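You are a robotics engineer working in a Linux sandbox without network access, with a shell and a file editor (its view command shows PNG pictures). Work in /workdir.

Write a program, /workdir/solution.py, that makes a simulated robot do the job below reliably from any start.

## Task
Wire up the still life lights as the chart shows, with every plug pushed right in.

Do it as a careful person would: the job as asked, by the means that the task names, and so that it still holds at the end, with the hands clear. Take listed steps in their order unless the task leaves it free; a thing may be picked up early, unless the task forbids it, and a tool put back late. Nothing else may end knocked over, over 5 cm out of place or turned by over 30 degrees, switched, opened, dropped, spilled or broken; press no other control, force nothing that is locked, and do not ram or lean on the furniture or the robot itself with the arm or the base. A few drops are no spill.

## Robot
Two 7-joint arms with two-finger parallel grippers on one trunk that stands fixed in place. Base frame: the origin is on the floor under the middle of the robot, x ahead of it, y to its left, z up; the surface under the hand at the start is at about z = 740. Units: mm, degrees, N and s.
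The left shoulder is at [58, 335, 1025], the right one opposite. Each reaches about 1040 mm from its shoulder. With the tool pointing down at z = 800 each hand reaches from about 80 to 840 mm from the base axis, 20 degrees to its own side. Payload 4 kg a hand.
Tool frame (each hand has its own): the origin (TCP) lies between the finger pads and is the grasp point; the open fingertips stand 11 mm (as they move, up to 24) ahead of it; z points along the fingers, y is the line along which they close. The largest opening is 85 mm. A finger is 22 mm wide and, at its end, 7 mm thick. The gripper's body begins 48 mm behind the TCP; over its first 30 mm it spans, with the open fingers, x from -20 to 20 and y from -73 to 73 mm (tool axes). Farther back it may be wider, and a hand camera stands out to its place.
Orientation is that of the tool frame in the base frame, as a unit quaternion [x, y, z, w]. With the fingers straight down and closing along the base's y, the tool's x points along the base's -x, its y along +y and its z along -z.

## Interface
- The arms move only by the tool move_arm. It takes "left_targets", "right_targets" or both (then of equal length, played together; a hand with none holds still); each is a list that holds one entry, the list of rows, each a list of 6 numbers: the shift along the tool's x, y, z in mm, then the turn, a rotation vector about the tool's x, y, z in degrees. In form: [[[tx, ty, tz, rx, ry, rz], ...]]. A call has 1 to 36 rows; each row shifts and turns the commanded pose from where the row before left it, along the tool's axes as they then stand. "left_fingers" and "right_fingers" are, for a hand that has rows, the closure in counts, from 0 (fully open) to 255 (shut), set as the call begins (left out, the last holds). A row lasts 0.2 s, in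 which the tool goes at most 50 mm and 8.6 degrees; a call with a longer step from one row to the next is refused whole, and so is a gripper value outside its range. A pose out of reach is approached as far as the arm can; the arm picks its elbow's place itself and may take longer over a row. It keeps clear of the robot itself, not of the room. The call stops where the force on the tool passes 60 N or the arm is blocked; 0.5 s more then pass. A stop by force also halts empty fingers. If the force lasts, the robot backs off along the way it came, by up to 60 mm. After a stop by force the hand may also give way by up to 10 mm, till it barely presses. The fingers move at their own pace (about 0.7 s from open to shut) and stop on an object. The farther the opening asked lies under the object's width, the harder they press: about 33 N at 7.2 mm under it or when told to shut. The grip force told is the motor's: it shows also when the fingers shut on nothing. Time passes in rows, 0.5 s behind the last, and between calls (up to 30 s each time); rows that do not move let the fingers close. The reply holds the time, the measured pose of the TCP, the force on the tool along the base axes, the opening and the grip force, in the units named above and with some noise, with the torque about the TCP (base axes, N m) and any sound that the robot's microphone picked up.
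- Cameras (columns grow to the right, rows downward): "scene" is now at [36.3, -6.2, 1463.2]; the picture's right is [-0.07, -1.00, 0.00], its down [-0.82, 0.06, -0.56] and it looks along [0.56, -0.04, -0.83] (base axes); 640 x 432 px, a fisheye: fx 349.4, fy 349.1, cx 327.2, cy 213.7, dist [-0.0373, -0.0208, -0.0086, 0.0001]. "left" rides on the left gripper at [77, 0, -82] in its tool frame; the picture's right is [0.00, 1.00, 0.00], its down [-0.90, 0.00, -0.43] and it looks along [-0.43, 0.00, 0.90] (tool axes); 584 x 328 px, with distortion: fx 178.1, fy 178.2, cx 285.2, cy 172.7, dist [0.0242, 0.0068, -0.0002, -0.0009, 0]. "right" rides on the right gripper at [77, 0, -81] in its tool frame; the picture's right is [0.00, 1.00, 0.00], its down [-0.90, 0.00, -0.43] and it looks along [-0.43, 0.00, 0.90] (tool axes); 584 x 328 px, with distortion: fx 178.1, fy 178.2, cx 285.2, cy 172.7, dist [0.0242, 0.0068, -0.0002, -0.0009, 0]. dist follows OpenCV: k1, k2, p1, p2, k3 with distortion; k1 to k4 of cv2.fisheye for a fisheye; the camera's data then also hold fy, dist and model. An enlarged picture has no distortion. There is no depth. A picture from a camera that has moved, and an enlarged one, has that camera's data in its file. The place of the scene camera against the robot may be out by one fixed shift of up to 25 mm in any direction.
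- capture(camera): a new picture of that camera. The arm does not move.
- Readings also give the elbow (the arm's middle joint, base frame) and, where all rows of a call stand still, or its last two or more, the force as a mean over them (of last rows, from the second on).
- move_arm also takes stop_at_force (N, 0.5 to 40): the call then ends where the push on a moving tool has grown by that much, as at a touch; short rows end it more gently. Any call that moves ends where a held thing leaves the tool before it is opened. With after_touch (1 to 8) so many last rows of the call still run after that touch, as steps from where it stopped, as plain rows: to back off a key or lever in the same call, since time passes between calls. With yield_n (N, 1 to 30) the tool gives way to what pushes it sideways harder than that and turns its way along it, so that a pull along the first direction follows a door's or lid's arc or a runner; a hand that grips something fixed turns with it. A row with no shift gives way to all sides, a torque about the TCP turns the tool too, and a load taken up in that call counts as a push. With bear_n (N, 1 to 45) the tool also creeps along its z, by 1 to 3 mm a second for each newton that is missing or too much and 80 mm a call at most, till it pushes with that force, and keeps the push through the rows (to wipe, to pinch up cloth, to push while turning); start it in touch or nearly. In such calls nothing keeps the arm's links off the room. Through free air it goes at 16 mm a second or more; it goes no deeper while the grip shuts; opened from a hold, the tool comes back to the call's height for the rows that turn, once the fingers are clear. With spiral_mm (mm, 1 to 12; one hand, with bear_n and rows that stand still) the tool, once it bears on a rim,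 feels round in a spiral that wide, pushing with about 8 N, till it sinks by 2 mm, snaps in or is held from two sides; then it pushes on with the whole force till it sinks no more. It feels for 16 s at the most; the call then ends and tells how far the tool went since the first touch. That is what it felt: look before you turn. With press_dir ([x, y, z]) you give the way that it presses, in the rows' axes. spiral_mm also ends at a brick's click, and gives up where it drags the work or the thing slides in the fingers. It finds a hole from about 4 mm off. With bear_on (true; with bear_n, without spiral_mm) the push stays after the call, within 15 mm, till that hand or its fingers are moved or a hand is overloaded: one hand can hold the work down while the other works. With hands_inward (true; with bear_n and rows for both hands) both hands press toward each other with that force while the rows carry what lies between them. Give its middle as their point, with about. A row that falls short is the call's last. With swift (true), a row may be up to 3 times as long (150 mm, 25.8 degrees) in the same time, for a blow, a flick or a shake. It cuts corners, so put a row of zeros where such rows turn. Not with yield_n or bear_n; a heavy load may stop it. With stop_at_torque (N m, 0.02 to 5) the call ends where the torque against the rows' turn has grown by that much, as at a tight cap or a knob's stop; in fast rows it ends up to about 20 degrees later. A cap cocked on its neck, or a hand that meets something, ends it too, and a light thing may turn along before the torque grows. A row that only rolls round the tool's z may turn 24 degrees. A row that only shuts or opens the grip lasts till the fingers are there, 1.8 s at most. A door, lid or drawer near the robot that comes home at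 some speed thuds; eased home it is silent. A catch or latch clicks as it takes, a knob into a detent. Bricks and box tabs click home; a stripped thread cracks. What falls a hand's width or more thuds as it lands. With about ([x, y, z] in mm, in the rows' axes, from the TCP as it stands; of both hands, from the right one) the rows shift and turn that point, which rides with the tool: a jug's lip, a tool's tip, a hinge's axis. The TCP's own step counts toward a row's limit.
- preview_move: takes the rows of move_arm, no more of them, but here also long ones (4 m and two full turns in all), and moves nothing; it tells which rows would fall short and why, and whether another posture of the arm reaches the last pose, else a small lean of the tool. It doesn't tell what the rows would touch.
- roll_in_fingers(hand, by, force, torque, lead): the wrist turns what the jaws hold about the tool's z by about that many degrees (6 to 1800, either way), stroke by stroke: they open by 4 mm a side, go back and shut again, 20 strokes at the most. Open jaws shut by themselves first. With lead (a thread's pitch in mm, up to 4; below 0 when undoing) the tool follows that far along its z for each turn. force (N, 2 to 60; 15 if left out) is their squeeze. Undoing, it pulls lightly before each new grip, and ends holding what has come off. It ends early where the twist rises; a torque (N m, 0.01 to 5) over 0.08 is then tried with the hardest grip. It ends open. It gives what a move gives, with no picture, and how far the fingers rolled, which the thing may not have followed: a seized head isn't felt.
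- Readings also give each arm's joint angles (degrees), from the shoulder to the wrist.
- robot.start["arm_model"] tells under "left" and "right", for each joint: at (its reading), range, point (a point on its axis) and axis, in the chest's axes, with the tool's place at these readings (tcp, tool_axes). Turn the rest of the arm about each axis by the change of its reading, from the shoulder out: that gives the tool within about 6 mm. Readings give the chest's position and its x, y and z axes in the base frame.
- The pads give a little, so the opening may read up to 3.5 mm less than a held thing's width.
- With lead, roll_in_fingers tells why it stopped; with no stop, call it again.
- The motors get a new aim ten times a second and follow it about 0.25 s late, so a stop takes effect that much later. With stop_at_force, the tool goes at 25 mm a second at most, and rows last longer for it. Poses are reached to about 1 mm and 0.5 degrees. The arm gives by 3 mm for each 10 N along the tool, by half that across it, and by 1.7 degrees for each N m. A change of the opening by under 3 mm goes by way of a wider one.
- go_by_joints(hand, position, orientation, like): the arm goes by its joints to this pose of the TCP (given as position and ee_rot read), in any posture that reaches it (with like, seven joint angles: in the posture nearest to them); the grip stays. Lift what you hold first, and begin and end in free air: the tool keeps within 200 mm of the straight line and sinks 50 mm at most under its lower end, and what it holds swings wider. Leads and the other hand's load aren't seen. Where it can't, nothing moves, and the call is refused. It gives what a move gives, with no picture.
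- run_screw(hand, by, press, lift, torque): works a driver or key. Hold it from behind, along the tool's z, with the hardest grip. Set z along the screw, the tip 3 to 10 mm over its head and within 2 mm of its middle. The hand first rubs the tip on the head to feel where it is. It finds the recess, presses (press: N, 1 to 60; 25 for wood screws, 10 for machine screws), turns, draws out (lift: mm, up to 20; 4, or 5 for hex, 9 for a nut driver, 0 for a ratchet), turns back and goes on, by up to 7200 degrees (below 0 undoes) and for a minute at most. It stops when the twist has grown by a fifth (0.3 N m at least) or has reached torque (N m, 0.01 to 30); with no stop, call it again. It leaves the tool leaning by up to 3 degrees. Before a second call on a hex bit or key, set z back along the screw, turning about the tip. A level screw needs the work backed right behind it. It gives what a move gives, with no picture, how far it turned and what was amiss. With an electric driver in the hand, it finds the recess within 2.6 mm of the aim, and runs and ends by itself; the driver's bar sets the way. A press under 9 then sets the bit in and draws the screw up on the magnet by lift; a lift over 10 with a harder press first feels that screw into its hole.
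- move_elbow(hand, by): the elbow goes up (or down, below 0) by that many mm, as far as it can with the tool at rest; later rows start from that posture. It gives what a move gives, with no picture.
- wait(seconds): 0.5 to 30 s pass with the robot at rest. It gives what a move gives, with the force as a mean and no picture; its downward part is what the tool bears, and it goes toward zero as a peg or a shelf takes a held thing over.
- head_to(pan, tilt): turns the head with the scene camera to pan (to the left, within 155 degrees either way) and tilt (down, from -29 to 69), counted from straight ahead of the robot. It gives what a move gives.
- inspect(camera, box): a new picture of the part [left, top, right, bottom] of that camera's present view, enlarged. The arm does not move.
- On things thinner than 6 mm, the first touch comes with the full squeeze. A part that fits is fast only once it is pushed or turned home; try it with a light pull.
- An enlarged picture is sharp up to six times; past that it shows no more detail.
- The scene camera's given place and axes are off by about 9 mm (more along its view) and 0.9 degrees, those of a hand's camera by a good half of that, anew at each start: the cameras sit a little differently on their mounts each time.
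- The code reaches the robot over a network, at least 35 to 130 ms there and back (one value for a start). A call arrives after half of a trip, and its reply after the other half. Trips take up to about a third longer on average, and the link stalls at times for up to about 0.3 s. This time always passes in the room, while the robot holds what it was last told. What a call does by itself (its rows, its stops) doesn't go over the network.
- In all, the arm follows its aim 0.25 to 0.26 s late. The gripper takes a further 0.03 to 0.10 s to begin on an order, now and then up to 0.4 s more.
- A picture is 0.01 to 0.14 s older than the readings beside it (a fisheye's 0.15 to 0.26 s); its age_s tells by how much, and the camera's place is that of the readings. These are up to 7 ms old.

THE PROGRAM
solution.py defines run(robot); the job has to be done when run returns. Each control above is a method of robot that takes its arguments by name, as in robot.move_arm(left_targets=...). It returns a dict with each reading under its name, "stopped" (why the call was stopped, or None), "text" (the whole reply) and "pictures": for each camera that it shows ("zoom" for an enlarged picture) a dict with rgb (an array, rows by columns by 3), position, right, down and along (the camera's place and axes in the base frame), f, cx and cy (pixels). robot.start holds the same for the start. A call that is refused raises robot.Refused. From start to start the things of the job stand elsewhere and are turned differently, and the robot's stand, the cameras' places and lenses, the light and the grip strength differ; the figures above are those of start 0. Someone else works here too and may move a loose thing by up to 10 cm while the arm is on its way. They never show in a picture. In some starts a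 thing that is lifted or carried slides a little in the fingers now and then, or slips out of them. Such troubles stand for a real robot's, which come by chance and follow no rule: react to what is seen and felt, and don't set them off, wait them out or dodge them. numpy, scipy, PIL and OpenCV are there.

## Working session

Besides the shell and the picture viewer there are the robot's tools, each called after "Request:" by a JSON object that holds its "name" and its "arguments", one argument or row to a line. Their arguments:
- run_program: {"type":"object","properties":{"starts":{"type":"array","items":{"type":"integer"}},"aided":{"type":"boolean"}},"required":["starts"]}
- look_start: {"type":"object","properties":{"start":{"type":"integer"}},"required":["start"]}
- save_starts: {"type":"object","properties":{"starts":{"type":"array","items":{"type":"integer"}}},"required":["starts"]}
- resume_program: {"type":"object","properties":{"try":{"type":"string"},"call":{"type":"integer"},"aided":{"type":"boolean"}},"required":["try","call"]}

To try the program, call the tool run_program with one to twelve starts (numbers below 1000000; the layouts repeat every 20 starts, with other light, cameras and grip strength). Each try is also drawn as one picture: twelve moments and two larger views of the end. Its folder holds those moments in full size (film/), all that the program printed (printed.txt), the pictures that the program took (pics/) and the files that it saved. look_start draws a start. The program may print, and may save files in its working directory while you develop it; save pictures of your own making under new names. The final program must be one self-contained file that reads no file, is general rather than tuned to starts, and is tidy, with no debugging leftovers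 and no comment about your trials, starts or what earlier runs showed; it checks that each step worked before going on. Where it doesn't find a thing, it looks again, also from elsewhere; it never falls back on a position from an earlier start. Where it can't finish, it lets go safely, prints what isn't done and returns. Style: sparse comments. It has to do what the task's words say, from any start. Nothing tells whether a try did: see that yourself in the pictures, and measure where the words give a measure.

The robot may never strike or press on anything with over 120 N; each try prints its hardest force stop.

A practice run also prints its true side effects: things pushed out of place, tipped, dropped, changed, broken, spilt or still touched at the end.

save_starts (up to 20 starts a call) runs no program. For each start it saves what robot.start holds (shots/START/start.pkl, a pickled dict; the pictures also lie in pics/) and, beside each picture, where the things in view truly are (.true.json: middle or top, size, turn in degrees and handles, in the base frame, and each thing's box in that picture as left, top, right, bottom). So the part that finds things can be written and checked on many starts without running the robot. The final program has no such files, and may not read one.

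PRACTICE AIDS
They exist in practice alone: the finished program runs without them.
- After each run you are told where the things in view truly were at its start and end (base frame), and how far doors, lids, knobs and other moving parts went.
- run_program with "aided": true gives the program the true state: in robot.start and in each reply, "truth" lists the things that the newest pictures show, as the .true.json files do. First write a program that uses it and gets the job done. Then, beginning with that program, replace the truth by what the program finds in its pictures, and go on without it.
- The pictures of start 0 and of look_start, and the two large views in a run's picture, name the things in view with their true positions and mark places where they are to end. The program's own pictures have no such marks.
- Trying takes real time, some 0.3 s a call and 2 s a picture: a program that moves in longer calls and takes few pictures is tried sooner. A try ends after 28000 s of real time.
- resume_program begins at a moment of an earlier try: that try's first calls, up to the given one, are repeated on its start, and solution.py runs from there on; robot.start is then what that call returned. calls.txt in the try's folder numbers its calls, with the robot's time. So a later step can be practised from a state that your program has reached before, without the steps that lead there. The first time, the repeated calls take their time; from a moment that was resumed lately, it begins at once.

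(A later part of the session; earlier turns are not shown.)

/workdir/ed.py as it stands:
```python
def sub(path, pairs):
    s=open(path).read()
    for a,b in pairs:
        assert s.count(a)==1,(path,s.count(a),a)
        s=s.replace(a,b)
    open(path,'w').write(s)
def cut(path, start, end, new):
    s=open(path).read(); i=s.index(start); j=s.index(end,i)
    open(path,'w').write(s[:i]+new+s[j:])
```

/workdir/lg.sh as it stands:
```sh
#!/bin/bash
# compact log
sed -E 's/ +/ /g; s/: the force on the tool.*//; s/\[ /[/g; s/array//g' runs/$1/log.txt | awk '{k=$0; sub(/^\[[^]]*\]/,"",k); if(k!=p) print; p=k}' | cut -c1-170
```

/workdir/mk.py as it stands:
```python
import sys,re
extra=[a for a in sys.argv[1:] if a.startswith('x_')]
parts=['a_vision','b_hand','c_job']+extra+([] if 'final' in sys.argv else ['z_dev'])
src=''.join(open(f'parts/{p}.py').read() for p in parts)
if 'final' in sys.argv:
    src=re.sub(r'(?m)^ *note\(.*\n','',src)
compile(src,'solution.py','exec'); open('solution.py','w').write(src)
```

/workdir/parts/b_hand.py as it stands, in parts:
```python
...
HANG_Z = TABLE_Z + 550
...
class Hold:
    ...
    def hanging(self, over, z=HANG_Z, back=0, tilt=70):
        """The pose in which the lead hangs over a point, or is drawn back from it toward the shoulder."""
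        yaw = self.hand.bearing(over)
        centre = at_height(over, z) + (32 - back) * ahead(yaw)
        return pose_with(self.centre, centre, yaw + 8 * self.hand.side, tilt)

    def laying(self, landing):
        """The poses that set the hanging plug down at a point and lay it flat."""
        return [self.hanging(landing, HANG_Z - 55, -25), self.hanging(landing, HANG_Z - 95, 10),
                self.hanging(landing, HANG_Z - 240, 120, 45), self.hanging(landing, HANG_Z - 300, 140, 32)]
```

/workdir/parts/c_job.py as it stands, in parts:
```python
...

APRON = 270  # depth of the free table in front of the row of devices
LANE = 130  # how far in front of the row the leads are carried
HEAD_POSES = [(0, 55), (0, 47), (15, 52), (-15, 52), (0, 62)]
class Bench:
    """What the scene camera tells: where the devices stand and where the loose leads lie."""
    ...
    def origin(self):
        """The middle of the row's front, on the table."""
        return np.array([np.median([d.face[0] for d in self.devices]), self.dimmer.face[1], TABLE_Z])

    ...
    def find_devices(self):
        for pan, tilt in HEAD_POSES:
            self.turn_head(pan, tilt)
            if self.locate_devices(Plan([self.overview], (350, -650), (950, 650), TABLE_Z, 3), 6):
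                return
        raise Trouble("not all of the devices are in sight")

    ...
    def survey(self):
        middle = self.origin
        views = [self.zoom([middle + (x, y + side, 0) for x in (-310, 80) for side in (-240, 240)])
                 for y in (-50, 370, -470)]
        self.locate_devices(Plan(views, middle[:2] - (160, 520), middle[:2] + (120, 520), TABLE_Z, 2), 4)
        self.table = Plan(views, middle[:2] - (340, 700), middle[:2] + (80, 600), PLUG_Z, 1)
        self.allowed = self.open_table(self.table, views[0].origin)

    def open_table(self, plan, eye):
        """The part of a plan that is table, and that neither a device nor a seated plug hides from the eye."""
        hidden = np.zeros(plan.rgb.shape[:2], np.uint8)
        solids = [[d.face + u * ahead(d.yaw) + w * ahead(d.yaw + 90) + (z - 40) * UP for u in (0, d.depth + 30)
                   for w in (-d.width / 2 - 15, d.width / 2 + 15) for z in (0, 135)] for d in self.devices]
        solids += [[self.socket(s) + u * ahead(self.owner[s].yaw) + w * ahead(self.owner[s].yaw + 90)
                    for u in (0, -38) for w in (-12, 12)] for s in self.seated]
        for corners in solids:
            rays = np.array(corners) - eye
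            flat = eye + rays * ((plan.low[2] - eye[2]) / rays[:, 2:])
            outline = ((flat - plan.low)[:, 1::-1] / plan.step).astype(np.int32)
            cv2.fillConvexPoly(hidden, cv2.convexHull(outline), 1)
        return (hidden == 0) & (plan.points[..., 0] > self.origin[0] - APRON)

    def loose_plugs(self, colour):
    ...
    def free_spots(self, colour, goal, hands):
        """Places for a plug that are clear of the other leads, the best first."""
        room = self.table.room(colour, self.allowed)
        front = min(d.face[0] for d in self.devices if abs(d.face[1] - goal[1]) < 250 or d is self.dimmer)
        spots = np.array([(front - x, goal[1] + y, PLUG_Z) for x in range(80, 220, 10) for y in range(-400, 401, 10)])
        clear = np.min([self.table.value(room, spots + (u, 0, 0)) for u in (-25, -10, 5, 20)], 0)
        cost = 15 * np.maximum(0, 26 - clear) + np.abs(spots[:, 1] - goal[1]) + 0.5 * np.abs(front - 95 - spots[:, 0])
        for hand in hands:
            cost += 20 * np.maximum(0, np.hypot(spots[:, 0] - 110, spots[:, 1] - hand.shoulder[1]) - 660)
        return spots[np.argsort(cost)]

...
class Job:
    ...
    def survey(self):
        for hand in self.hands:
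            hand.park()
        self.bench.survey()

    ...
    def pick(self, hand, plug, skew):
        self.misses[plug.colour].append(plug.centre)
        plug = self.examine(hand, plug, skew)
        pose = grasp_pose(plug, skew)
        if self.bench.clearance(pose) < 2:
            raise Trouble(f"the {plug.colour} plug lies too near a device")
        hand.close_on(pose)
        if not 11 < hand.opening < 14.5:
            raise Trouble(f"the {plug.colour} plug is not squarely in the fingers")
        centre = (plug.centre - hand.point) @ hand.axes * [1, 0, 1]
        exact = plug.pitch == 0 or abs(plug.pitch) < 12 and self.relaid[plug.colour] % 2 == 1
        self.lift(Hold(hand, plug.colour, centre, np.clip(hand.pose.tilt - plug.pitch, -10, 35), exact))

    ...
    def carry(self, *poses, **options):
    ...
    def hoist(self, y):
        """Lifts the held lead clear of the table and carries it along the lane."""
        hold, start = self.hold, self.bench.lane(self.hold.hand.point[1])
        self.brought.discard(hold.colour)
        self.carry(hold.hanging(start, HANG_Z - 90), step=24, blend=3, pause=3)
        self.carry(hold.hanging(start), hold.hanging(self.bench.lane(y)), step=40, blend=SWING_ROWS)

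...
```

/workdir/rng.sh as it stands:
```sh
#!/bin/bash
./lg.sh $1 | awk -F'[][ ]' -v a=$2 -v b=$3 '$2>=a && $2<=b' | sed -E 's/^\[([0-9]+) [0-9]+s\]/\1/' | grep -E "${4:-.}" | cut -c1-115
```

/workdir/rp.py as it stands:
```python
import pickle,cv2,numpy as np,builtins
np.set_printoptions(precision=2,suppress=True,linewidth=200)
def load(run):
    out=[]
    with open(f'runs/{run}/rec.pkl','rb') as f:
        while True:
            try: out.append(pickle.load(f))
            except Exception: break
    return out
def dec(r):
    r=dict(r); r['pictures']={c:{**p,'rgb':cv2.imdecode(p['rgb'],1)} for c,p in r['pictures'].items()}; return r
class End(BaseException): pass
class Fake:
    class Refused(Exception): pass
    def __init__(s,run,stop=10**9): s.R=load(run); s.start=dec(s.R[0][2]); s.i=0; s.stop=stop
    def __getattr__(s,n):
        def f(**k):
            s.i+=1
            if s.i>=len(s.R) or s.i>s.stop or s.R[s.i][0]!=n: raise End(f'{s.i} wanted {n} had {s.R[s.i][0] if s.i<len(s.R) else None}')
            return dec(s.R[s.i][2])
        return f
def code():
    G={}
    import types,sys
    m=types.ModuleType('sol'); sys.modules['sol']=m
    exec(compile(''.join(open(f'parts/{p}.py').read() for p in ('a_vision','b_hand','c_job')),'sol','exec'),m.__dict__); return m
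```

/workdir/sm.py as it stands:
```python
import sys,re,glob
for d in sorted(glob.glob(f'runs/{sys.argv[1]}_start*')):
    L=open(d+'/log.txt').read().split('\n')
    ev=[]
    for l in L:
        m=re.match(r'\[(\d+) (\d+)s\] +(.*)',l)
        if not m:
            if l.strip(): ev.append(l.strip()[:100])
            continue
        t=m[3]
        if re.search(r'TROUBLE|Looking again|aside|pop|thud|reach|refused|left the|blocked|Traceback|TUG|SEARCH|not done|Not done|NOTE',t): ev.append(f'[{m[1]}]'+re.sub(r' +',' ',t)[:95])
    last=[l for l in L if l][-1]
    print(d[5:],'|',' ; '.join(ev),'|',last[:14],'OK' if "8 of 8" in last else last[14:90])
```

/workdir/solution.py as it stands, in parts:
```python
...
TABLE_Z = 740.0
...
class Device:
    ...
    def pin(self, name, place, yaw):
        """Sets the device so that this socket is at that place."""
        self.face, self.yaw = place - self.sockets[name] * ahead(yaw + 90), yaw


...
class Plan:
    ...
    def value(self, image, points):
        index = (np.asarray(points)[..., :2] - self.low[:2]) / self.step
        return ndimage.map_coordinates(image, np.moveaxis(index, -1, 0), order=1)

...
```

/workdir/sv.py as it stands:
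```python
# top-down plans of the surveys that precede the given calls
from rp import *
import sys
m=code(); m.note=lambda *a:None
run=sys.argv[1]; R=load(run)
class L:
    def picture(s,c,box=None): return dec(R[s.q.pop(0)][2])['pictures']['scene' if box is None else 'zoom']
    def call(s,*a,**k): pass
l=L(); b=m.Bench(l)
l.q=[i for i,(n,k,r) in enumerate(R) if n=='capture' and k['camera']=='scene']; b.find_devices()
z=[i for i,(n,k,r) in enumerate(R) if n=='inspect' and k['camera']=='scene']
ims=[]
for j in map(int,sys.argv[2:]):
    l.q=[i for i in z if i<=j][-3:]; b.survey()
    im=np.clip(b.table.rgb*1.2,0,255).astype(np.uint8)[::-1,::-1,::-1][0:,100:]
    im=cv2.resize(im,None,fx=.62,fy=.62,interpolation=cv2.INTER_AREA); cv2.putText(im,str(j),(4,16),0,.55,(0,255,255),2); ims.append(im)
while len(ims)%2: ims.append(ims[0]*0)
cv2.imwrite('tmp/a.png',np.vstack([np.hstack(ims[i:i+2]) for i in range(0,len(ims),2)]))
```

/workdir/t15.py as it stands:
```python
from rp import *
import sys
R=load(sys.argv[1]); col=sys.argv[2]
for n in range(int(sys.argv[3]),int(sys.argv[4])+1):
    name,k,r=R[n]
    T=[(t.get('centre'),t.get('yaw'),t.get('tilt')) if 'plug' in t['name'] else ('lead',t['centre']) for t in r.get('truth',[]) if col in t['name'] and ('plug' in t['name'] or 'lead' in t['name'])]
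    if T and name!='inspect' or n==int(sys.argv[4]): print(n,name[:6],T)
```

```bash
cd /workdir && cat > t17.py <<'E'
from rp import *
import sys,glob,pickle
m=code(); m.note=lambda *a:None
runs={}
for d in sorted(glob.glob('runs/01[2345]_start*')):
    runs[int(d.split('start')[1])%20]=d[5:]
ims=[];P={}
for lay,run in sorted(runs.items()):
    R=load(run)
    class L:
        def picture(s,c,box=None): return dec(R[s.q.pop(0)][2])['pictures']['scene' if box is None else 'zoom']
        def call(s,*a,**k): pass
    l=L(); b=m.Bench(l)
    l.q=[i for i,(n,k,r) in enumerate(R) if n=='capture' and k['camera']=='scene']; b.find_devices()
    z=[i for i,(n,k,r) in enumerate(R) if n=='inspect' and k['camera']=='scene']
    first=[i for i,(n,k,r) in enumerate(R) if n=='inspect' and k['camera']=='left'][0]
    l.q=[i for i in z if i<=first][-3:]; b.survey()
    P[lay]=(b.table.rgb.astype(np.uint8),b.table.low,b.table.tone,b.allowed)
    im=np.clip(b.table.rgb*1.2,0,255).astype(np.uint8)[::-1,::-1,::-1][90:,200:1100]
    im=cv2.resize(im,None,fx=.5,fy=.5,interpolation=cv2.INTER_AREA); cv2.putText(im,str(lay),(4,16),0,.55,(0,255,255),2); ims.append(im)
pickle.dump(P,open('tmp/plans.pkl','wb'))
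while len(ims)%4: ims.append(ims[0]*0)
cv2.imwrite('tmp/a.png',np.vstack([np.hstack(ims[i:i+4]) for i in range(0,len(ims),4)]))
E
python t17.py
```

```text
(no output)
```

View /workdir/tmp/a.png

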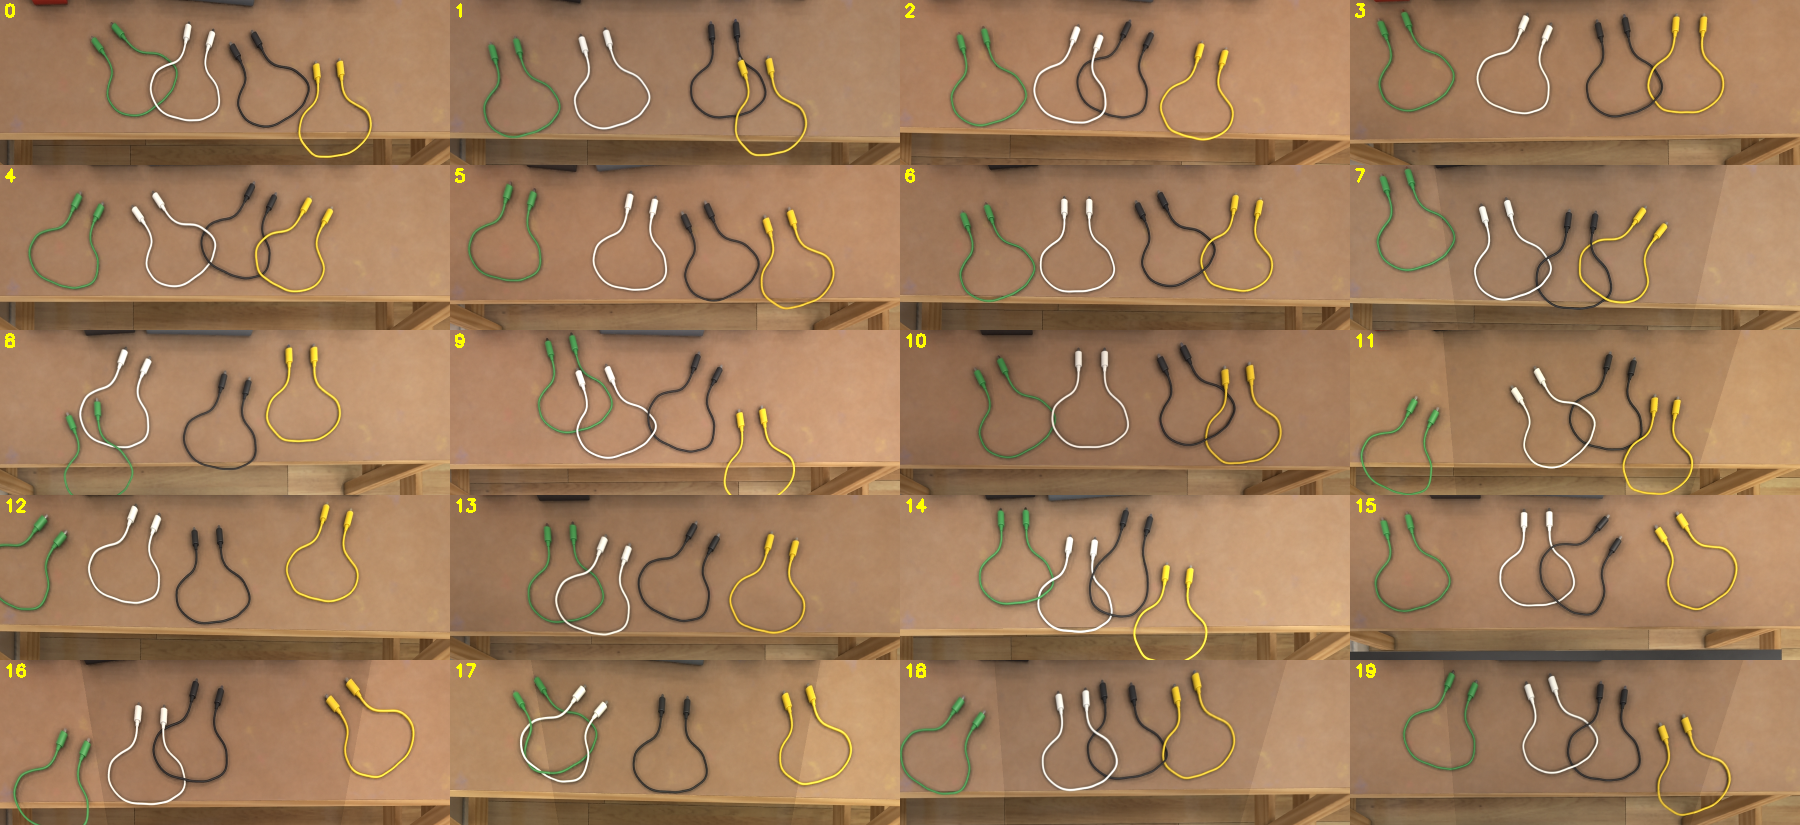

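```bash
cd /workdir && python - <<'E'
from ed import *
sub('parts/b_hand.py',[
('''        return [self.hanging(landing, HANG_Z - 55, -25), self.hanging(landing, HANG_Z - 95, 10),
                self.hanging(landing, HANG_Z - 240, 120, 45), self.hanging(landing, HANG_Z - 300, 140, 32)]
''','''        stages = (495, -25, 70), (455, 10, 70), (310, 120, 45), (250, 140, 32), (165, 142, 16)
        return [self.hanging(landing, TABLE_Z + height, back, tilt) for height, back, tilt in stages]
'''),
('"""The poses that set the hanging plug down at a point and lay it flat."""','"""The poses that set the hanging plug down at a point and lay it flat, so that it cannot skid on its pin."""')])
sub('parts/c_job.py',[
('APRON = 270  # depth of the free table in front of the row of devices\n','APRON, HALF_TABLE = 270, 675  # the free table in front of the row of devices, and to either side of its middle\n'),
('''        return (hidden == 0) & (plan.points[..., 0] > self.origin[0] - APRON)
''','''        x, y, _ = np.moveaxis(plan.points - self.origin, -1, 0)
        return (hidden == 0) & (x > -APRON) & (np.abs(y) < HALF_TABLE + 15)
'''),
('''        clear = np.min([self.table.value(room''','''        spots = spots[np.abs(spots[:, 1] - self.origin[1]) < HALF_TABLE - 80]
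        clear = np.min([self.table.value(room'''),
('abs(plug.pitch) < 12 and self.relaid','abs(plug.pitch) < 25 and self.relaid'),
('''        self.carry(hold.hanging(start, HANG_Z - 90), step=24, blend=3, pause=3)
''','''        self.carry(hold.hanging(start, TABLE_Z + 250, tilt=25), hold.hanging(start, HANG_Z - 90),
                   step=24, blend=3, pause=3)
'''),
])
E
python mk.py; grep -n "HALF_TABLE" solution.py
```

```text
679:APRON, HALF_TABLE = 270, 675  # the free table in front of the row of devices, and to either side of its middle
796:        return (hidden == 0) & (x > -APRON) & (np.abs(y) < HALF_TABLE + 15)
836:        spots = spots[np.abs(spots[:, 1] - self.origin[1]) < HALF_TABLE - 80]
```

Request:
{"name": "run_program", "arguments": {
  "starts": [60,67,71,75,76,77,78,79,68,73,74,69],
  "aided": true
}}

```text
start 60: the program ran to its end; ended at 638 s after 361 calls; force stops 0; side effects: none; picture: runs/021_start60/film.png
truly, at the start (base frame, mm): green lead middle [513.0, 130.0, 742.0]; green plug middle [584.0, 215.0, 746.0], turned -54.0 degrees; green plug middle [613.0, 173.0, 746.0], turned -48.0 degrees; white lead middle [497.0, 35.0, 744.0]; white plug middle [609.0, 33.0, 746.0], turned -100.0 degrees; white plug middle [595.0, -14.0, 746.0], turned -106.0 degrees; black lead middle [488.0, -138.0, 742.0]; black plug middle [570.0, -65.0, 746.0], turned -61.0 degrees; black plug middle [594.0, -108.0, 746.0], turned -61.0 degrees; yellow lead middle [425.0, -266.0, 740.0]; yellow plug middle [528.0, -230.0, 746.0], turned -84.0 degrees; yellow plug middle [534.0, -277.0, 746.0], turned -84.0 degrees; battery pack middle [735.0, 190.0, 782.0], turned -90.0 degrees; blue spotlight middle [750.0, -184.0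, 807.0], turned -90.0 degrees; red spotlight middle [732.0, 307.0, 807.0], turned -89.0 degrees; cream spotlight middle [749.0, -290.0, 807.0], turned -90.0 degrees
truly, at the end (base frame, mm): green lead middle [563.0, -154.0, 763.0]; green plug middle [660.0, -21.0, 780.0], turned -94.0 degrees; green plug middle [672.0, -290.0, 781.0], turned -90.0 degrees; white lead middle [574.0, -172.0, 772.0]; white plug middle [671.0, -181.0, 780.0], turned 91.0 degrees; white plug middle [655.0, -71.0, 780.0], turned -96.0 degrees; black lead middle [569.0, 167.0, 779.0]; black plug middle [669.0, 79.0, 780.0], turned -95.0 degrees; black plug middle [671.0, 190.0, 780.0], turned 91.0 degrees; yellow lead middle [563.0, 172.0, 755.0]; yellow plug middle [657.0, 312.0, 780.0], turned -88.0 degrees; yellow plug middle [664.0, 29.0, 779.0], turned -97.0 degrees

start 67: the program ran to its end; ended at 831 s after 485 calls; force stops 0; side effects: none; picture: runs/021_start67/film.png
truly, at the start (base frame, mm): green lead middle [430.0, 265.0, 742.0]; green plug middle [525.0, 320.0, 746.0], turned -73.0 degrees; green plug middle [540.0, 273.0, 746.0], turned -73.0 degrees; white lead middle [375.0, 76.0, 744.0]; white plug middle [471.0, 130.0, 746.0], turned -74.0 degrees; white plug middle [484.0, 81.0, 746.0], turned -74.0 degrees; black lead middle [356.0, -47.0, 743.0]; black plug middle [464.0, -34.0, 746.0], turned -97.0 degrees; black plug middle [462.0, -85.0, 747.0], turned -99.0 degrees; yellow lead middle [375.0, -129.0, 743.0]; yellow plug middle [476.0, -173.0, 746.0], turned -125.0 degrees; yellow plug middle [447.0, -215.0, 746.0], turned -127.0 degrees; battery pack middle [617.0, 181.0, 782.0], turned -83.0 degrees; blue spotlight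 middle [649.0, -183.0, 807.0], turned -89.0 degrees; cream spotlight middle [649.0, -290.0, 807.0], turned -90.0 degrees; lamp dimmer middle [629.0, -1.0, 777.0], turned -91.0 degrees
truly, at the end (base frame, mm): green lead middle [468.0, -158.0, 759.0]; green plug middle [565.0, -26.0, 780.0], turned -89.0 degrees; green plug middle [571.0, -290.0, 781.0], turned -90.0 degrees; white lead middle [459.0, -128.0, 755.0]; white plug middle [563.0, -75.0, 779.0], turned -90.0 degrees; white plug middle [570.0, -181.0, 780.0], turned -89.0 degrees; black lead middle [453.0, 125.0, 755.0]; black plug middle [552.0, 173.0, 779.0], turned -84.0 degrees; black plug middle [567.0, 75.0, 780.0], turned -91.0 degrees; yellow lead middle [470.0, 167.0, 761.0]; yellow plug middle [569.0, 308.0, 780.0], turned -88.0 degrees; yellow plug middle [567.0, 25.0, 780.0], turned -91.0 degrees

start 71: the program ran to its end; ended at 657 s after 372 calls; force stops 0; side effects: none; picture: runs/021_start71/film.png
truly, at the start (base frame, mm): green lead middle [314.0, 202.0, 739.0]; green plug middle [420.0, 175.0, 746.0], turned -117.0 degrees; green plug middle [398.0, 132.0, 746.0], turned -117.0 degrees; white lead middle [371.0, -115.0, 744.0]; white plug middle [443.0, -36.0, 746.0], turned -57.0 degrees; white plug middle [482.0, -80.0, 746.0], turned -61.0 degrees; black lead middle [400.0, -216.0, 742.0]; black plug middle [510.0, -216.0, 746.0], turned -103.0 degrees; black plug middle [498.0, -265.0, 746.0], turned -103.0 degrees; yellow lead middle [315.0, -319.0, 737.0]; yellow plug middle [424.0, -309.0, 746.0], turned -94.0 degrees; yellow plug middle [420.0, -353.0, 746.0], turned -99.0 degrees; battery pack middle [626.0, 88.0, 782.0], turned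 -85.0 degrees; red spotlight middle [637.0, 215.0, 807.0], turned -86.0 degrees; lamp dimmer middle [635.0, -100.0, 777.0], turned -90.0 degrees; wiring chart middle [865.0, 39.0, 903.0], turned -91.0 degrees
truly, at the end (base frame, mm): green lead middle [472.0, -256.0, 758.0]; green plug middle [572.0, -125.0, 780.0], turned -89.0 degrees; green plug middle [571.0, -389.0, 780.0], turned -91.0 degrees; white lead middle [465.0, -228.0, 756.0]; white plug middle [571.0, -175.0, 780.0], turned -90.0 degrees; white plug middle [572.0, -280.0, 780.0], turned -89.0 degrees; black lead middle [461.0, 38.0, 779.0]; black plug middle [571.0, -25.0, 780.0], turned -90.0 degrees; black plug middle [563.0, 82.0, 780.0], turned 95.0 degrees; yellow lead middle [480.0, 85.0, 778.0]; yellow plug middle [572.0, -75.0, 780.0], turned -90.0 degrees; yellow plug middle [561.0, 216.0, 780.0], turned 94.0 degrees

start 75: the program ran to its end; ended at 665 s after 380 calls; force stops 0; side effects: none; picture: runs/021_start75/film.png
truly, at the start (base frame, mm): green lead middle [309.0, 279.0, 742.0]; green plug middle [407.0, 328.0, 746.0], turned -77.0 degrees; green plug middle [419.0, 279.0, 746.0], turned -77.0 degrees; white lead middle [315.0, 27.0, 742.0]; white plug middle [422.0, 52.0, 746.0], turned -91.0 degrees; white plug middle [423.0, 1.0, 746.0], turned -90.0 degrees; black lead middle [310.0, -48.0, 744.0]; black plug middle [414.0, -103.0, 746.0], turned -131.0 degrees; black plug middle [370.0, -129.0, 746.0], turned -123.0 degrees; yellow lead middle [315.0, -300.0, 742.0]; yellow plug middle [391.0, -221.0, 746.0], turned -58.0 degrees; yellow plug middle [418.0, -263.0, 746.0], turned -58.0 degrees; battery pack middle [516.0, 188.0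, 782.0], turned -90.0 degrees; red spotlight middle [546.0, 303.0, 807.0], turned -90.0 degrees; blue spotlight middle [550.0, -185.0, 807.0], turned -90.0 degrees; cream spotlight middle [549.0, -290.0, 807.0], turned -90.0 degrees
truly, at the end (base frame, mm): green lead middle [365.0, -159.0, 758.0]; green plug middle [456.0, -26.0, 780.0], turned -93.0 degrees; green plug middle [471.0, -290.0, 780.0], turned -89.0 degrees; white lead middle [356.0, -129.0, 755.0]; white plug middle [453.0, -76.0, 780.0], turned -93.0 degrees; white plug middle [471.0, -180.0, 780.0], turned -89.0 degrees; black lead middle [348.0, 129.0, 758.0]; black plug middle [451.0, 188.0, 780.0], turned -90.0 degrees; black plug middle [461.0, 74.0, 780.0], turned -93.0 degrees; yellow lead middle [375.0, 188.0, 772.0]; yellow plug middle [458.0, 24.0, 780.0], turned -93.0 degrees; yellow plug middle [470.0, 309.0, 780.0], turned 91.0 degrees

start 76: the program ran to its end; ended at 675 s after 390 calls; force stops 0; side effects: none; picture: runs/021_start76/film.png
truly, at the start (base frame, mm): green lead middle [368.0, 341.0, 739.0]; green plug middle [476.0, 320.0, 746.0], turned -113.0 degrees; green plug middle [456.0, 276.0, 746.0], turned -113.0 degrees; white lead middle [413.0, 159.0, 742.0]; white plug middle [522.0, 173.0, 746.0], turned -96.0 degrees; white plug middle [517.0, 124.0, 747.0], turned -93.0 degrees; black lead middle [458.0, 71.0, 743.0]; black plug middle [568.0, 65.0, 746.0], turned -105.0 degrees; black plug middle [554.0, 17.0, 746.0], turned -106.0 degrees; yellow lead middle [473.0, -290.0, 742.0]; yellow plug middle [540.0, -203.0, 746.0], turned -51.0 degrees; yellow plug middle [572.0, -242.0, 746.0], turned -51.0 degrees; battery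 pack middle [675.0, 230.0, 782.0], turned -82.0 degrees; red spotlight middle [696.0, 353.0, 807.0], turned -90.0 degrees; lamp dimmer middle [685.0, 50.0, 777.0], turned -90.0 degrees; blue spotlight middle [698.0, -114.0, 807.0], turned -94.0 degrees
truly, at the end (base frame, mm): green lead middle [527.0, -126.0, 768.0]; green plug middle [621.0, -238.0, 780.0], turned 89.0 degrees; green plug middle [622.0, 26.0, 780.0], turned -90.0 degrees; white lead middle [513.0, -61.0, 758.0]; white plug middle [621.0, -24.0, 780.0], turned -90.0 degrees; white plug middle [620.0, -104.0, 780.0], turned -93.0 degrees; black lead middle [512.0, 181.0, 781.0]; black plug middle [622.0, 126.0, 780.0], turned -90.0 degrees; black plug middle [612.0, 222.0, 780.0], turned 99.0 degrees; yellow lead middle [535.0, 238.0, 778.0]; yellow plug middle [621.0, 76.0, 780.0], turned -91.0 degrees; yellow plug middle [621.0, 361.0, 780.0], turned 90.0 degrees

start 77: the program ran to its end; ended at 697 s after 450 calls; force stops 0; side effects: none; picture: runs/021_start77/film.png
truly, at the start (base frame, mm): green lead middle [511.0, 239.0, 744.0]; green plug middle [586.0, 317.0, 747.0], turned -59.0 degrees; green plug middle [616.0, 275.0, 746.0], turned -57.0 degrees; white lead middle [498.0, 240.0, 744.0]; white plug middle [601.0, 199.0, 747.0], turned -125.0 degrees; white plug middle [571.0, 156.0, 747.0], turned -128.0 degrees; black lead middle [474.0, 15.0, 742.0]; black plug middle [582.0, 34.0, 746.0], turned -93.0 degrees; black plug middle [580.0, -16.0, 746.0], turned -93.0 degrees; yellow lead middle [502.0, -273.0, 742.0]; yellow plug middle [596.0, -215.0, 746.0], turned -72.0 degrees; yellow plug middle [611.0, -263.0, 746.0], turned -72.0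 degrees; battery pack middle [732.0, 233.0, 782.0], turned -89.0 degrees; red spotlight middle [746.0, 353.0, 807.0], turned -90.0 degrees; lamp dimmer middle [725.0, 53.0, 777.0], turned -95.0 degrees; blue spotlight middle [750.0, -134.0, 807.0], turned -90.0 degrees
truly, at the end (base frame, mm): green lead middle [649.0, -121.0, 775.0]; green plug middle [572.0, -120.0, 748.0], turned -88.0 degrees; green plug middle [631.0, -26.0, 747.0], turned -163.0 degrees; white lead middle [557.0, -92.0, 774.0]; white plug middle [672.0, -130.0, 780.0], turned 90.0 degrees; white plug middle [656.0, -17.0, 780.0], turned -95.0 degrees; black lead middle [560.0, 187.0, 757.0]; black plug middle [669.0, 231.0, 780.0], turned -88.0 degrees; black plug middle [668.0, 133.0, 780.0], turned -95.0 degrees; yellow lead middle [575.0, 241.0, 770.0]; yellow plug middle [664.0, 83.0, 780.0], turned -95.0 degrees; yellow plug middle [670.0, 359.0, 780.0], turned 92.0 degrees

start 78: the program ran to its end; ended at 670 s after 384 calls; force stops 0; side effects: none; picture: runs/021_start78/film.png
truly, at the start (base frame, mm): green lead middle [423.0, 219.0, 742.0]; green plug middle [525.0, 177.0, 746.0], turned -126.0 degrees; green plug middle [496.0, 137.0, 746.0], turned -126.0 degrees; white lead middle [423.0, -59.0, 744.0]; white plug middle [528.0, -22.0, 746.0], turned -82.0 degrees; white plug middle [534.0, -74.0, 747.0], turned -87.0 degrees; black lead middle [440.0, -152.0, 744.0]; black plug middle [549.0, -108.0, 746.0], turned -83.0 degrees; black plug middle [543.0, -166.0, 746.0], turned -81.0 degrees; yellow lead middle [448.0, -293.0, 743.0]; yellow plug middle [539.0, -251.0, 746.0], turned -79.0 degrees; yellow plug middle [565.0, -290.0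, 746.0], turned -78.0 degrees; blue spotlight middle [696.0, -266.0, 807.0], turned -88.0 degrees; battery pack middle [663.0, 84.0, 782.0], turned -93.0 degrees; cream spotlight middle [699.0, -390.0, 807.0], turned -90.0 degrees; lamp dimmer middle [672.0, -99.0, 777.0], turned -88.0 degrees
truly, at the end (base frame, mm): green lead middle [521.0, -275.0, 794.0]; green plug middle [622.0, -389.0, 780.0], turned 89.0 degrees; green plug middle [610.0, -126.0, 780.0], turned -88.0 degrees; white lead middle [523.0, -257.0, 780.0]; white plug middle [617.0, -264.0, 780.0], turned 91.0 degrees; white plug middle [611.0, -176.0, 780.0], turned -88.0 degrees; black lead middle [495.0, 36.0, 754.0]; black plug middle [599.0, 89.0, 779.0], turned -94.0 degrees; black plug middle [607.0, -26.0, 780.0], turned -89.0 degrees; yellow lead middle [514.0, 66.0, 761.0]; yellow plug middle [609.0, -75.0, 780.0], turned 91.0 degrees; yellow plug middle [607.0, 209.0, 780.0], turned 89.0 degrees

start 79: the program ran to its end; ended at 709 s after 405 calls; force stops 0; side effects: none; picture: runs/021_start79/film.png
truly, at the start (base frame, mm): green lead middle [373.0, 122.0, 742.0]; green plug middle [482.0, 103.0, 746.0], turned -113.0 degrees; green plug middle [462.0, 57.0, 746.0], turned -113.0 degrees; white lead middle [364.0, -113.0, 743.0]; white plug middle [458.0, -55.0, 746.0], turned -72.0 degrees; white plug middle [473.0, -103.0, 746.0], turned -72.0 degrees; black lead middle [346.0, -204.0, 743.0]; black plug middle [457.0, -196.0, 747.0], turned -96.0 degrees; black plug middle [447.0, -243.0, 746.0], turned -98.0 degrees; yellow lead middle [281.0, -379.0, 741.0]; yellow plug middle [375.0, -321.0, 746.0], turned -71.0 degrees; yellow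 plug middle [391.0, -368.0, 746.0], turned -71.0 degrees; battery pack middle [585.0, 90.0, 782.0], turned -90.0 degrees; cream spotlight middle [598.0, -380.0, 807.0], turned -87.0 degrees; lamp dimmer middle [572.0, -96.0, 777.0], turned -91.0 degrees; blue spotlight middle [597.0, -271.0, 807.0], turned -94.0 degrees
truly, at the end (base frame, mm): green lead middle [414.0, -255.0, 755.0]; green plug middle [509.0, -120.0, 780.0], turned -90.0 degrees; green plug middle [521.0, -382.0, 780.0], turned -88.0 degrees; white lead middle [419.0, -257.0, 776.0]; white plug middle [519.0, -261.0, 780.0], turned 87.0 degrees; white plug middle [508.0, -170.0, 780.0], turned -91.0 degrees; black lead middle [408.0, 35.0, 756.0]; black plug middle [522.0, 90.0, 780.0], turned -89.0 degrees; black plug middle [509.0, -20.0, 780.0], turned -91.0 degrees; yellow lead middle [418.0, 72.0, 760.0]; yellow plug middle [520.0, 210.0, 780.0], turned -90.0 degrees; yellow plug middle [509.0, -70.0, 780.0], turned -91.0 degrees

start 68: the program ran to its end; ended at 772 s after 440 calls; force stops 0; side effects: none; picture: runs/021_start68/film.png
truly, at the start (base frame, mm): green lead middle [247.0, 162.0, 732.0]; green plug middle [339.0, 211.0, 746.0], turned -69.0 degrees; green plug middle [365.0, 159.0, 746.0], turned -88.0 degrees; white lead middle [357.0, 123.0, 742.0]; white plug middle [468.0, 108.0, 746.0], turned -110.0 degrees; white plug middle [450.0, 62.0, 746.0], turned -115.0 degrees; black lead middle [308.0, -87.0, 742.0]; black plug middle [418.0, -91.0, 746.0], turned -105.0 degrees; black plug middle [405.0, -139.0, 746.0], turned -105.0 degrees; yellow lead middle [361.0, -251.0, 742.0]; yellow plug middle [468.0, -223.0, 746.0],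 turned -89.0 degrees; yellow plug middle [469.0, -273.0, 746.0], turned -89.0 degrees; blue spotlight middle [600.0, -234.0, 807.0], turned -90.0 degrees; cream spotlight middle [599.0, -340.0, 807.0], turned -90.0 degrees; battery pack middle [566.0, 135.0, 782.0], turned -87.0 degrees; lamp dimmer middle [564.0, -46.0, 777.0], turned -92.0 degrees
truly, at the end (base frame, mm): green lead middle [413.0, -205.0, 758.0]; green plug middle [501.0, -68.0, 780.0], turned -92.0 degrees; green plug middle [521.0, -339.0, 780.0], turned -91.0 degrees; white lead middle [403.0, -177.0, 755.0]; white plug middle [497.0, -118.0, 780.0], turned -93.0 degrees; white plug middle [522.0, -230.0, 780.0], turned -90.0 degrees; black lead middle [419.0, 96.0, 763.0]; black plug middle [505.0, 32.0, 780.0], turned -93.0 degrees; black plug middle [503.0, 131.0, 780.0], turned -87.0 degrees; yellow lead middle [414.0, 135.0, 767.0]; yellow plug middle [502.0, -18.0, 780.0], turned 87.0 degrees; yellow plug middle [522.0, 261.0, 780.0], turned 89.0 degrees

start 73: the program ran to its end; ended at 642 s after 372 calls; force stops 0; side effects: none; picture: runs/021_start73/film.png
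truly, at the start (base frame, mm): green lead middle [341.0, 220.0, 742.0]; green plug middle [447.0, 253.0, 746.0], turned -86.0 degrees; green plug middle [450.0, 203.0, 746.0], turned -87.0 degrees; white lead middle [318.0, 162.0, 744.0]; white plug middle [427.0, 146.0, 747.0], turned -111.0 degrees; white plug middle [409.0, 99.0, 746.0], turned -109.0 degrees; black lead middle [348.0, 2.0, 742.0]; black plug middle [454.0, -28.0, 746.0], turned -119.0 degrees; black plug middle [430.0, -72.0, 746.0], turned -119.0 degrees; yellow lead middle [322.0, -178.0, 742.0]; yellow plug middle [432.0, -180.0, 746.0], turned -104.0 degrees; yellow plug middle [420.0, -228.0, 746.0], turned -104.0 degrees; battery pack middle [565.0, 222.0, 782.0], turned -89.0 degrees; red spotlight middle [589.0, 345.0, 807.0], turned -89.0 degrees; blue spotlight middle [600.0, -135.0, 807.0], turned -90.0 degrees; cream spotlight middle [599.0, -240.0, 807.0], turned -90.0 degrees
truly, at the end (base frame, mm): green lead middle [422.0, -107.0, 758.0]; green plug middle [522.0, 25.0, 780.0], turned -89.0 degrees; green plug middle [522.0, -240.0, 780.0], turned -89.0 degrees; white lead middle [415.0, -76.0, 755.0]; white plug middle [522.0, -25.0, 780.0], turned -90.0 degrees; white plug middle [522.0, -129.0, 780.0], turned -91.0 degrees; black lead middle [427.0, 194.0, 765.0]; black plug middle [522.0, 125.0, 779.0], turned -90.0 degrees; black plug middle [502.0, 221.0, 780.0], turned -89.0 degrees; yellow lead middle [427.0, 230.0, 770.0]; yellow plug middle [522.0, 75.0, 779.0], turned -90.0 degrees; yellow plug middle [515.0, 350.0, 780.0], turned 92.0 degrees

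start 74: the program ran to its end; ended at 662 s after 373 calls; force stops 0; side effects: none; picture: runs/021_start74/film.png
truly, at the start (base frame, mm): green lead middle [517.0, 116.0, 744.0]; green plug middle [624.0, 144.0, 746.0], turned -89.0 degrees; green plug middle [625.0, 94.0, 746.0], turned -89.0 degrees; white lead middle [461.0, -3.0, 743.0]; white plug middle [570.0, 8.0, 747.0], turned -99.0 degrees; white plug middle [564.0, -42.0, 746.0], turned -97.0 degrees; black lead middle [503.0, -95.0, 744.0]; black plug middle [623.0, -103.0, 746.0], turned -105.0 degrees; black plug middle [611.0, -151.0, 746.0], turned -105.0 degrees; yellow lead middle [404.0, -195.0, 735.0]; yellow plug middle [512.0, -184.0, 746.0], turned -98.0 degrees; yellow plug middle [506.0, -232.0, 746.0], turned -97.0 degrees; battery pack middle [719.0, 126.0, 782.0], turned -88.0 degrees; cream spotlight middle [749.0, -340.0, 807.0], turned -90.0 degrees; blue spotlight middle [750.0, -234.0, 807.0], turned -90.0 degrees; red spotlight middle [746.0, 253.0, 807.0], turned -90.0 degrees
truly, at the end (base frame, mm): green lead middle [570.0, -229.0, 794.0]; green plug middle [671.0, -339.0, 780.0], turned 88.0 degrees; green plug middle [658.0, -82.0, 780.0], turned -86.0 degrees; white lead middle [566.0, -206.0, 778.0]; white plug middle [671.0, -230.0, 780.0], turned 90.0 degrees; white plug middle [660.0, -132.0, 780.0], turned -86.0 degrees; black lead middle [542.0, 80.0, 780.0]; black plug middle [652.0, 19.0, 780.0], turned -87.0 degrees; black plug middle [655.0, 124.0, 780.0], turned 93.0 degrees; yellow lead middle [577.0, 132.0, 770.0]; yellow plug middle [655.0, -31.0, 780.0], turned -87.0 degrees; yellow plug middle [672.0, 261.0, 780.0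], turned 89.0 degrees

start 69: the program ran to its end; ended at 726 s after 418 calls; force stops 0; side effects: none; picture: runs/021_start69/film.png
truly, at the start (base frame, mm): green lead middle [436.0, 103.0, 742.0]; green plug middle [535.0, 150.0, 746.0], turned -77.0 degrees; green plug middle [546.0, 101.0, 746.0], turned -77.0 degrees; white lead middle [382.0, 21.0, 744.0]; white plug middle [477.0, 88.0, 746.0], turned -72.0 degrees; white plug middle [485.0, 29.0, 746.0], turned -68.0 degrees; black lead middle [399.0, -120.0, 744.0]; black plug middle [509.0, -145.0, 746.0], turned -110.0 degrees; black plug middle [483.0, -188.0, 746.0], turned -118.0 degrees; yellow lead middle [292.0, -276.0, 731.0]; yellow plug middle [393.0, -236.0, 746.0], turned -82.0 degrees; yellow plug middle [400.0, -283.0, 747.0], turned -81.0 degrees; red spotlight middle [644.0, 259.0, 807.0], turned -85.0 degrees; battery pack middle [635.0, 140.0, 782.0], turned -90.0 degrees; blue spotlight middle [650.0, -234.0, 807.0], turned -90.0 degrees; cream spotlight middle [649.0, -340.0, 807.0], turned -90.0 degrees
truly, at the end (base frame, mm): green lead middle [455.0, -216.0, 757.0]; green plug middle [546.0, -84.0, 780.0], turned -86.0 degrees; green plug middle [571.0, -339.0, 780.0], turned -91.0 degrees; white lead middle [466.0, -223.0, 773.0]; white plug middle [572.0, -230.0, 780.0], turned 91.0 degrees; white plug middle [548.0, -134.0, 780.0], turned -87.0 degrees; black lead middle [449.0, 82.0, 756.0]; black plug middle [571.0, 140.0, 780.0], turned -90.0 degrees; black plug middle [541.0, 16.0, 780.0], turned -87.0 degrees; yellow lead middle [463.0, 114.0, 760.0]; yellow plug middle [569.0, 259.0, 780.0], turned -85.0 degrees; yellow plug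 middle [543.0, -34.0, 779.0], turned -89.0 degrees
```

```bash
cd /workdir && python sm.py 021 | cut -c1-900
```

```text
021_start60 |  | [361 638s] 8 o OK
021_start67 | [241]> heard: thud ; [241]> stopped in row 9 (right hand): the held thing left the tool; the commanded pose is now the me ; [241]Looking again: the right hand was stopped on its way. ; [335]> stopped in row 10 (right hand): the held thing left the tool; the commanded pose is now the m ; [335]Looking again: the right hand was stopped on its way. ; [377]NOTE unplug RED ; [386]> heard: pop ; [392]aside at [-106. 15. 6.5] | [485 831s] 8 o OK
021_start68 | [52]> heard: thud ; [52]> stopped in row 11 (right hand): the held thing left the tool; the commanded pose is now the m ; [52]Looking again: the right hand was stopped on its way. ; [258]Looking again: the black plug did not snap into IN. ; [260]aside at [-110.6 76.4 6.5] ; [349]aside at [-119.3 25. 6.5] | [440 772s] 8 o OK
021_start69 | [56]> right hand out of reach, approached as far as the arm can: row 8 (row 8: joint 1 at its end ( ; [56]Looking again: the right hand fell short of its goal. ; [58]aside at [ -97.1 -535.9 6.5] ; [257]Looking again: the black plug did not snap into IN. ; [259]aside at [-119.9 77.1 6.5] ; [286]NOTE ring by outline | [418 726s] 8 o OK
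021_start71 |  | [372 656s] 8 o OK
021_start73 |  | [372 642s] 8 o OK
021_start74 |  | [373 662s] 8 o OK
021_start75 | [80]> right hand out of reach, approached as far as the arm can: row 25 (row 25: joint 4, 7 at its  ; [80]Looking again: the right hand fell short of its goal. ; [84]aside at [-114.3 -396. 6.5] | [380 665s] 8 o OK
021_start76 | [87]> refused go_by_joints it found no way there; nothing moved | [390 675s] 8 o OK
021_start77 | [147]aside at [-178. -190. 6.5] ; [190]TUG green near [-115. -181. 6.5] ; [190]Looking again: the green lead cannot be taken anywhere. ; [195]TUG green near [-115. -181. 6.5] ; [195]Looking again: the green lead cannot be taken anywhere. ; [200]TUG green near [-116. -181. 6.5] ; [200]Looking again: the green lead cannot be taken anywhere. ; [205]TUG green near [-115. -181. 6.5] ; [205]Looking again: the green lead cannot be taken anywhere. ; [210]TUG green near [-115. -181. 6.5] ; [210]Looking again: the green lead cannot be taken anywhere. ; [215]TUG green near [-116. -181. 6.5] ; [215]Looking again: the green lead cannot be taken anywhere. ; [220]TUG green near [-115. -181. 6.5] ; [220]Looking again: the green lead cannot be taken anywhere. ; [225]TUG green near [-115. -181. 6.5] ; [225]Looking again: the green lead cannot be taken anywhere. ; [230]TUG green near [-115. -
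021_start78 | [289]aside at [-100.2 25. 6.5] | [384 670s] 8 o OK
021_start79 | [143]Looking again: the BLUE socket is not in front of the plug. ; [145]aside at [-112. -162.9 6.5] | [405 709s] 8 o OK
```

```bash
cd /workdir && ./rng.sh 021_start77 85 260 | head -90
```

```text
93 BRING white
95 white plugs [(([-110., 97.]), -38, 1.3), (([-79., 141.]), -36, 1.3)]
96 left takes [-110. 97.] skew 0 cost -22 crowd 0.0
100 plug [-111.8 97.6 6.8] yaw -37.8 pitch -3.4 misfit 0.04
106 grasp off [-0.7 -1. -0.4] force [0.3 -0.1 -0.1] width 12.8
108 landing [567.3 -153.8 740. ] True
113 3 off [0.1 -1.2 0. ] yaw -4.7
113 yaw -4.7 True
118 ring off [0.3 -0. 0. ]
124 push [-1.5 1.2 -0.4] force [-7.7 1.6 2.7]
125 > heard: snap
125 push [1.3 1. -0.3] force [-7.4 3.7 1.9]
132 CONNECT white
132 white plugs [(([-90., -207.]), -38, 1.29)]
135 right takes [-90. -207.] skew -15 cost 190 crowd 162.0
139 plug [-93.3 -199.8 11.5] yaw -35.9 pitch -11.7 misfit 0.09
144 grasp off [1.7 -0.2 1.1] force [1.6 -0.2 1.9] width 12.7
147 aside at [-178. -190. 6.5]
156 CONNECT white
156 white plugs [(([-174., -202.]), -38, 1.29)]
159 right takes [-174. -202.] skew 0 cost -32 crowd 0.0
163 plug [-172.2 -196.8 5.6] yaw -37.9 pitch -1.5 misfit 0.01
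168 grasp off [0.7 -0.4 -0.3] force [-0.5 -1. 2.5] width 12.8
172 BLUE off [1.6 4.4 0. ] yaw -3.0
172 yaw -1.0 True
176 ring off [0.3 -0.2 0. ]
180 push [-1.4 -0.1 0.1] force [-6.7 0.1 1.7]
181 > heard: snap
181 push [0.4 -0.1 0.1] force [-7.9 0.6 1.9]
188 BRING green
190 green plugs [(([-115., -181.]), -180, 1.28), (([-54., -85.]), 106, 1.11)]
190 TUG green near [-115. -181. 6.5]
190 Looking again: the green lead cannot be taken anywhere.
193 BRING green
195 green plugs [(([-115., -181.]), -180, 1.28), (([-54., -85.]), 106, 1.11)]
195 TUG green near [-115. -181. 6.5]
195 Looking again: the green lead cannot be taken anywhere.
198 BRING green
200 green plugs [(([-116., -181.]), -180, 1.28), (([-54., -85.]), 106, 1.11)]
200 TUG green near [-116. -181. 6.5]
200 Looking again: the green lead cannot be taken anywhere.
203 BRING green
205 green plugs [(([-115., -181.]), -180, 1.28), (([-54., -85.]), 106, 1.11)]
205 TUG green near [-115. -181. 6.5]
205 Looking again: the green lead cannot be taken anywhere.
208 BRING green
210 green plugs [(([-115., -181.]), -180, 1.28), (([-54., -85.]), 106, 1.11)]
210 TUG green near [-115. -181. 6.5]
210 Looking again: the green lead cannot be taken anywhere.
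213 BRING green
215 green plugs [(([-116., -181.]), -180, 1.28), (([-54., -85.]), 106, 1.11)]
215 TUG green near [-116. -181. 6.5]
215 Looking again: the green lead cannot be taken anywhere.
218 BRING green
220 green plugs [(([-115., -181.]), -180, 1.28), (([-54., -85.]), 106, 1.11)]
220 TUG green near [-115. -181. 6.5]
220 Looking again: the green lead cannot be taken anywhere.
223 BRING green
225 green plugs [(([-115., -181.]), -180, 1.28), (([-54., -85.]), 106, 1.11)]
225 TUG green near [-115. -181. 6.5]
225 Looking again: the green lead cannot be taken anywhere.
228 BRING green
230 green plugs [(([-115., -181.]), -180, 1.28), (([-54., -85.]), 106, 1.11)]
230 TUG green near [-115. -181. 6.5]
230 Looking again: the green lead cannot be taken anywhere.
233 BRING green
235 green plugs [(([-115., -181.]), -180, 1.28), (([-54., -85.]), 106, 1.11)]
235 TUG green near [-115. -181. 6.5]
235 Looking again: the green lead cannot be taken anywhere.
238 BRING green
240 green plugs [(([-115., -181.]), -180, 1.28), (([-54., -85.]), 106, 1.11)]
240 TUG green near [-115. -181. 6.5]
240 Looking again: the green lead cannot be taken anywhere.
243 BRING green
245 green plugs [(([-115., -181.]), -180, 1.28), (([-54., -85.]), 106, 1.11)]
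245 TUG green near [-115. -181. 6.5]
245 Looking again: the green lead cannot be taken anywhere.
248 BRING green
250 green plugs [(([-115., -181.]), -180, 1.28), (([-54., -85.]), 106, 1.11)]
250 TUG green near [-115. -181. 6.5]
250 Looking again: the green lead cannot be taken anywhere.
253 BRING green
255 green plugs [(([-115., -181.]), -180, 1.28), (([-54., -85.]), 106, 1.11)]
255 TUG green near [-115. -181. 6.5]
255 Looking again: the green lead cannot be taken anywhere.
258 BRING green
260 green plugs [(([-115., -181.]), -180, 1.28), (([-54., -85.]), 106, 1.11)]
260 TUG green near [-115. -181. 6.5]
260 Looking again: the green lead cannot be taken anywhere.
```

```bash
cd /workdir && python sv.py 021_start77 93 132 156 188; python t15.py 021_start77 green 104 114; python t15.py 021_start77 white 106 114
```

```text
104 move_a [('lead', [511.0, 239.0, 744.0]), ([586.0, 317.0, 747.0], -59.0, 87), ([616.0, 275.0, 746.0], -57.0, 90)]
105 move_a [('lead', [511.0, 239.0, 744.0]), ([586.0, 317.0, 747.0], -59.0, 87), ([616.0, 275.0, 746.0], -57.0, 90)]
106 move_a [('lead', [511.0, 239.0, 744.0]), ([586.0, 317.0, 747.0], -59.0, 87), ([616.0, 276.0, 747.0], -57.0, 90)]
107 move_a [('lead', [511.0, 239.0, 744.0]), ([586.0, 317.0, 747.0], -59.0, 87), ([616.0, 275.0, 747.0], -57.0, 90)]
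108 move_a [('lead', [514.0, 235.0, 750.0]), ([585.0, 318.0, 747.0], -59.0, 88), ([617.0, 275.0, 747.0], -57.0, 90)]
109 move_a [('lead', [608.0, 160.0, 850.0]), ([564.0, 170.0, 808.0], 19.0, 14), ([617.0, 260.0, 751.0], -37.0, 66)]
110 move_a [('lead', [647.0, -123.0, 775.0]), ([579.0, -135.0, 749.0], -79.0, 78), ([632.0, -21.0, 747.0], -168.0, 90)]
111 move_a [('lead', [643.0, -122.0, 774.0]), ([578.0, -132.0, 749.0], -79.0, 78), ([631.0, -22.0, 747.0], -172.0, 90)]
112 move_a [('lead', [642.0, -121.0, 774.0]), ([576.0, -126.0, 749.0], -82.0, 79), ([631.0, -22.0, 747.0], -172.0, 90)]
114 move_a [('lead', [642.0, -121.0, 774.0]), ([576.0, -125.0, 749.0], -82.0, 80), ([631.0, -22.0, 747.0], -172.0, 90)]
106 move_a [('lead', [498.0, 240.0, 744.0]), ([601.0, 199.0, 747.0], -125.0, 87), ([569.0, 154.0, 747.0], -128.0, 90)]
107 move_a [('lead', [498.0, 240.0, 746.0]), ([601.0, 199.0, 747.0], -125.0, 87), ([569.0, 154.0, 759.0], -128.0, 90)]
108 move_a [('lead', [503.0, 236.0, 776.0]), ([602.0, 199.0, 747.0], -125.0, 88), ([571.0, 154.0, 856.0], -128.0, 90)]
109 move_a [('lead', [573.0, 155.0, 974.0]), ([626.0, 189.0, 762.0], 37.0, 14), ([584.0, 149.0, 1199.0], -104.0, 149)]
110 move_a [('lead', [545.0, -172.0, 1066.0]), ([560.0, -154.0, 841.0], 53.0, 10), ([571.0, -177.0, 1290.0], -129.0, 149)]
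111 move_a [('lead', [441.0, -75.0, 806.0]), ([590.0, -148.0, 752.0], 35.0, 78), ([490.0, -77.0, 908.0], -126.0, 96)]
112 move_a [('lead', [501.0, -78.0, 811.0]), ([590.0, -144.0, 752.0], 42.0, 79), ([624.0, -37.0, 863.0], -95.0, 90)]
114 move_a [('lead', [501.0, -64.0, 799.0]), ([590.0, -144.0, 752.0], 44.0, 79), ([624.0, -15.0, 836.0], -95.0, 90)]
```

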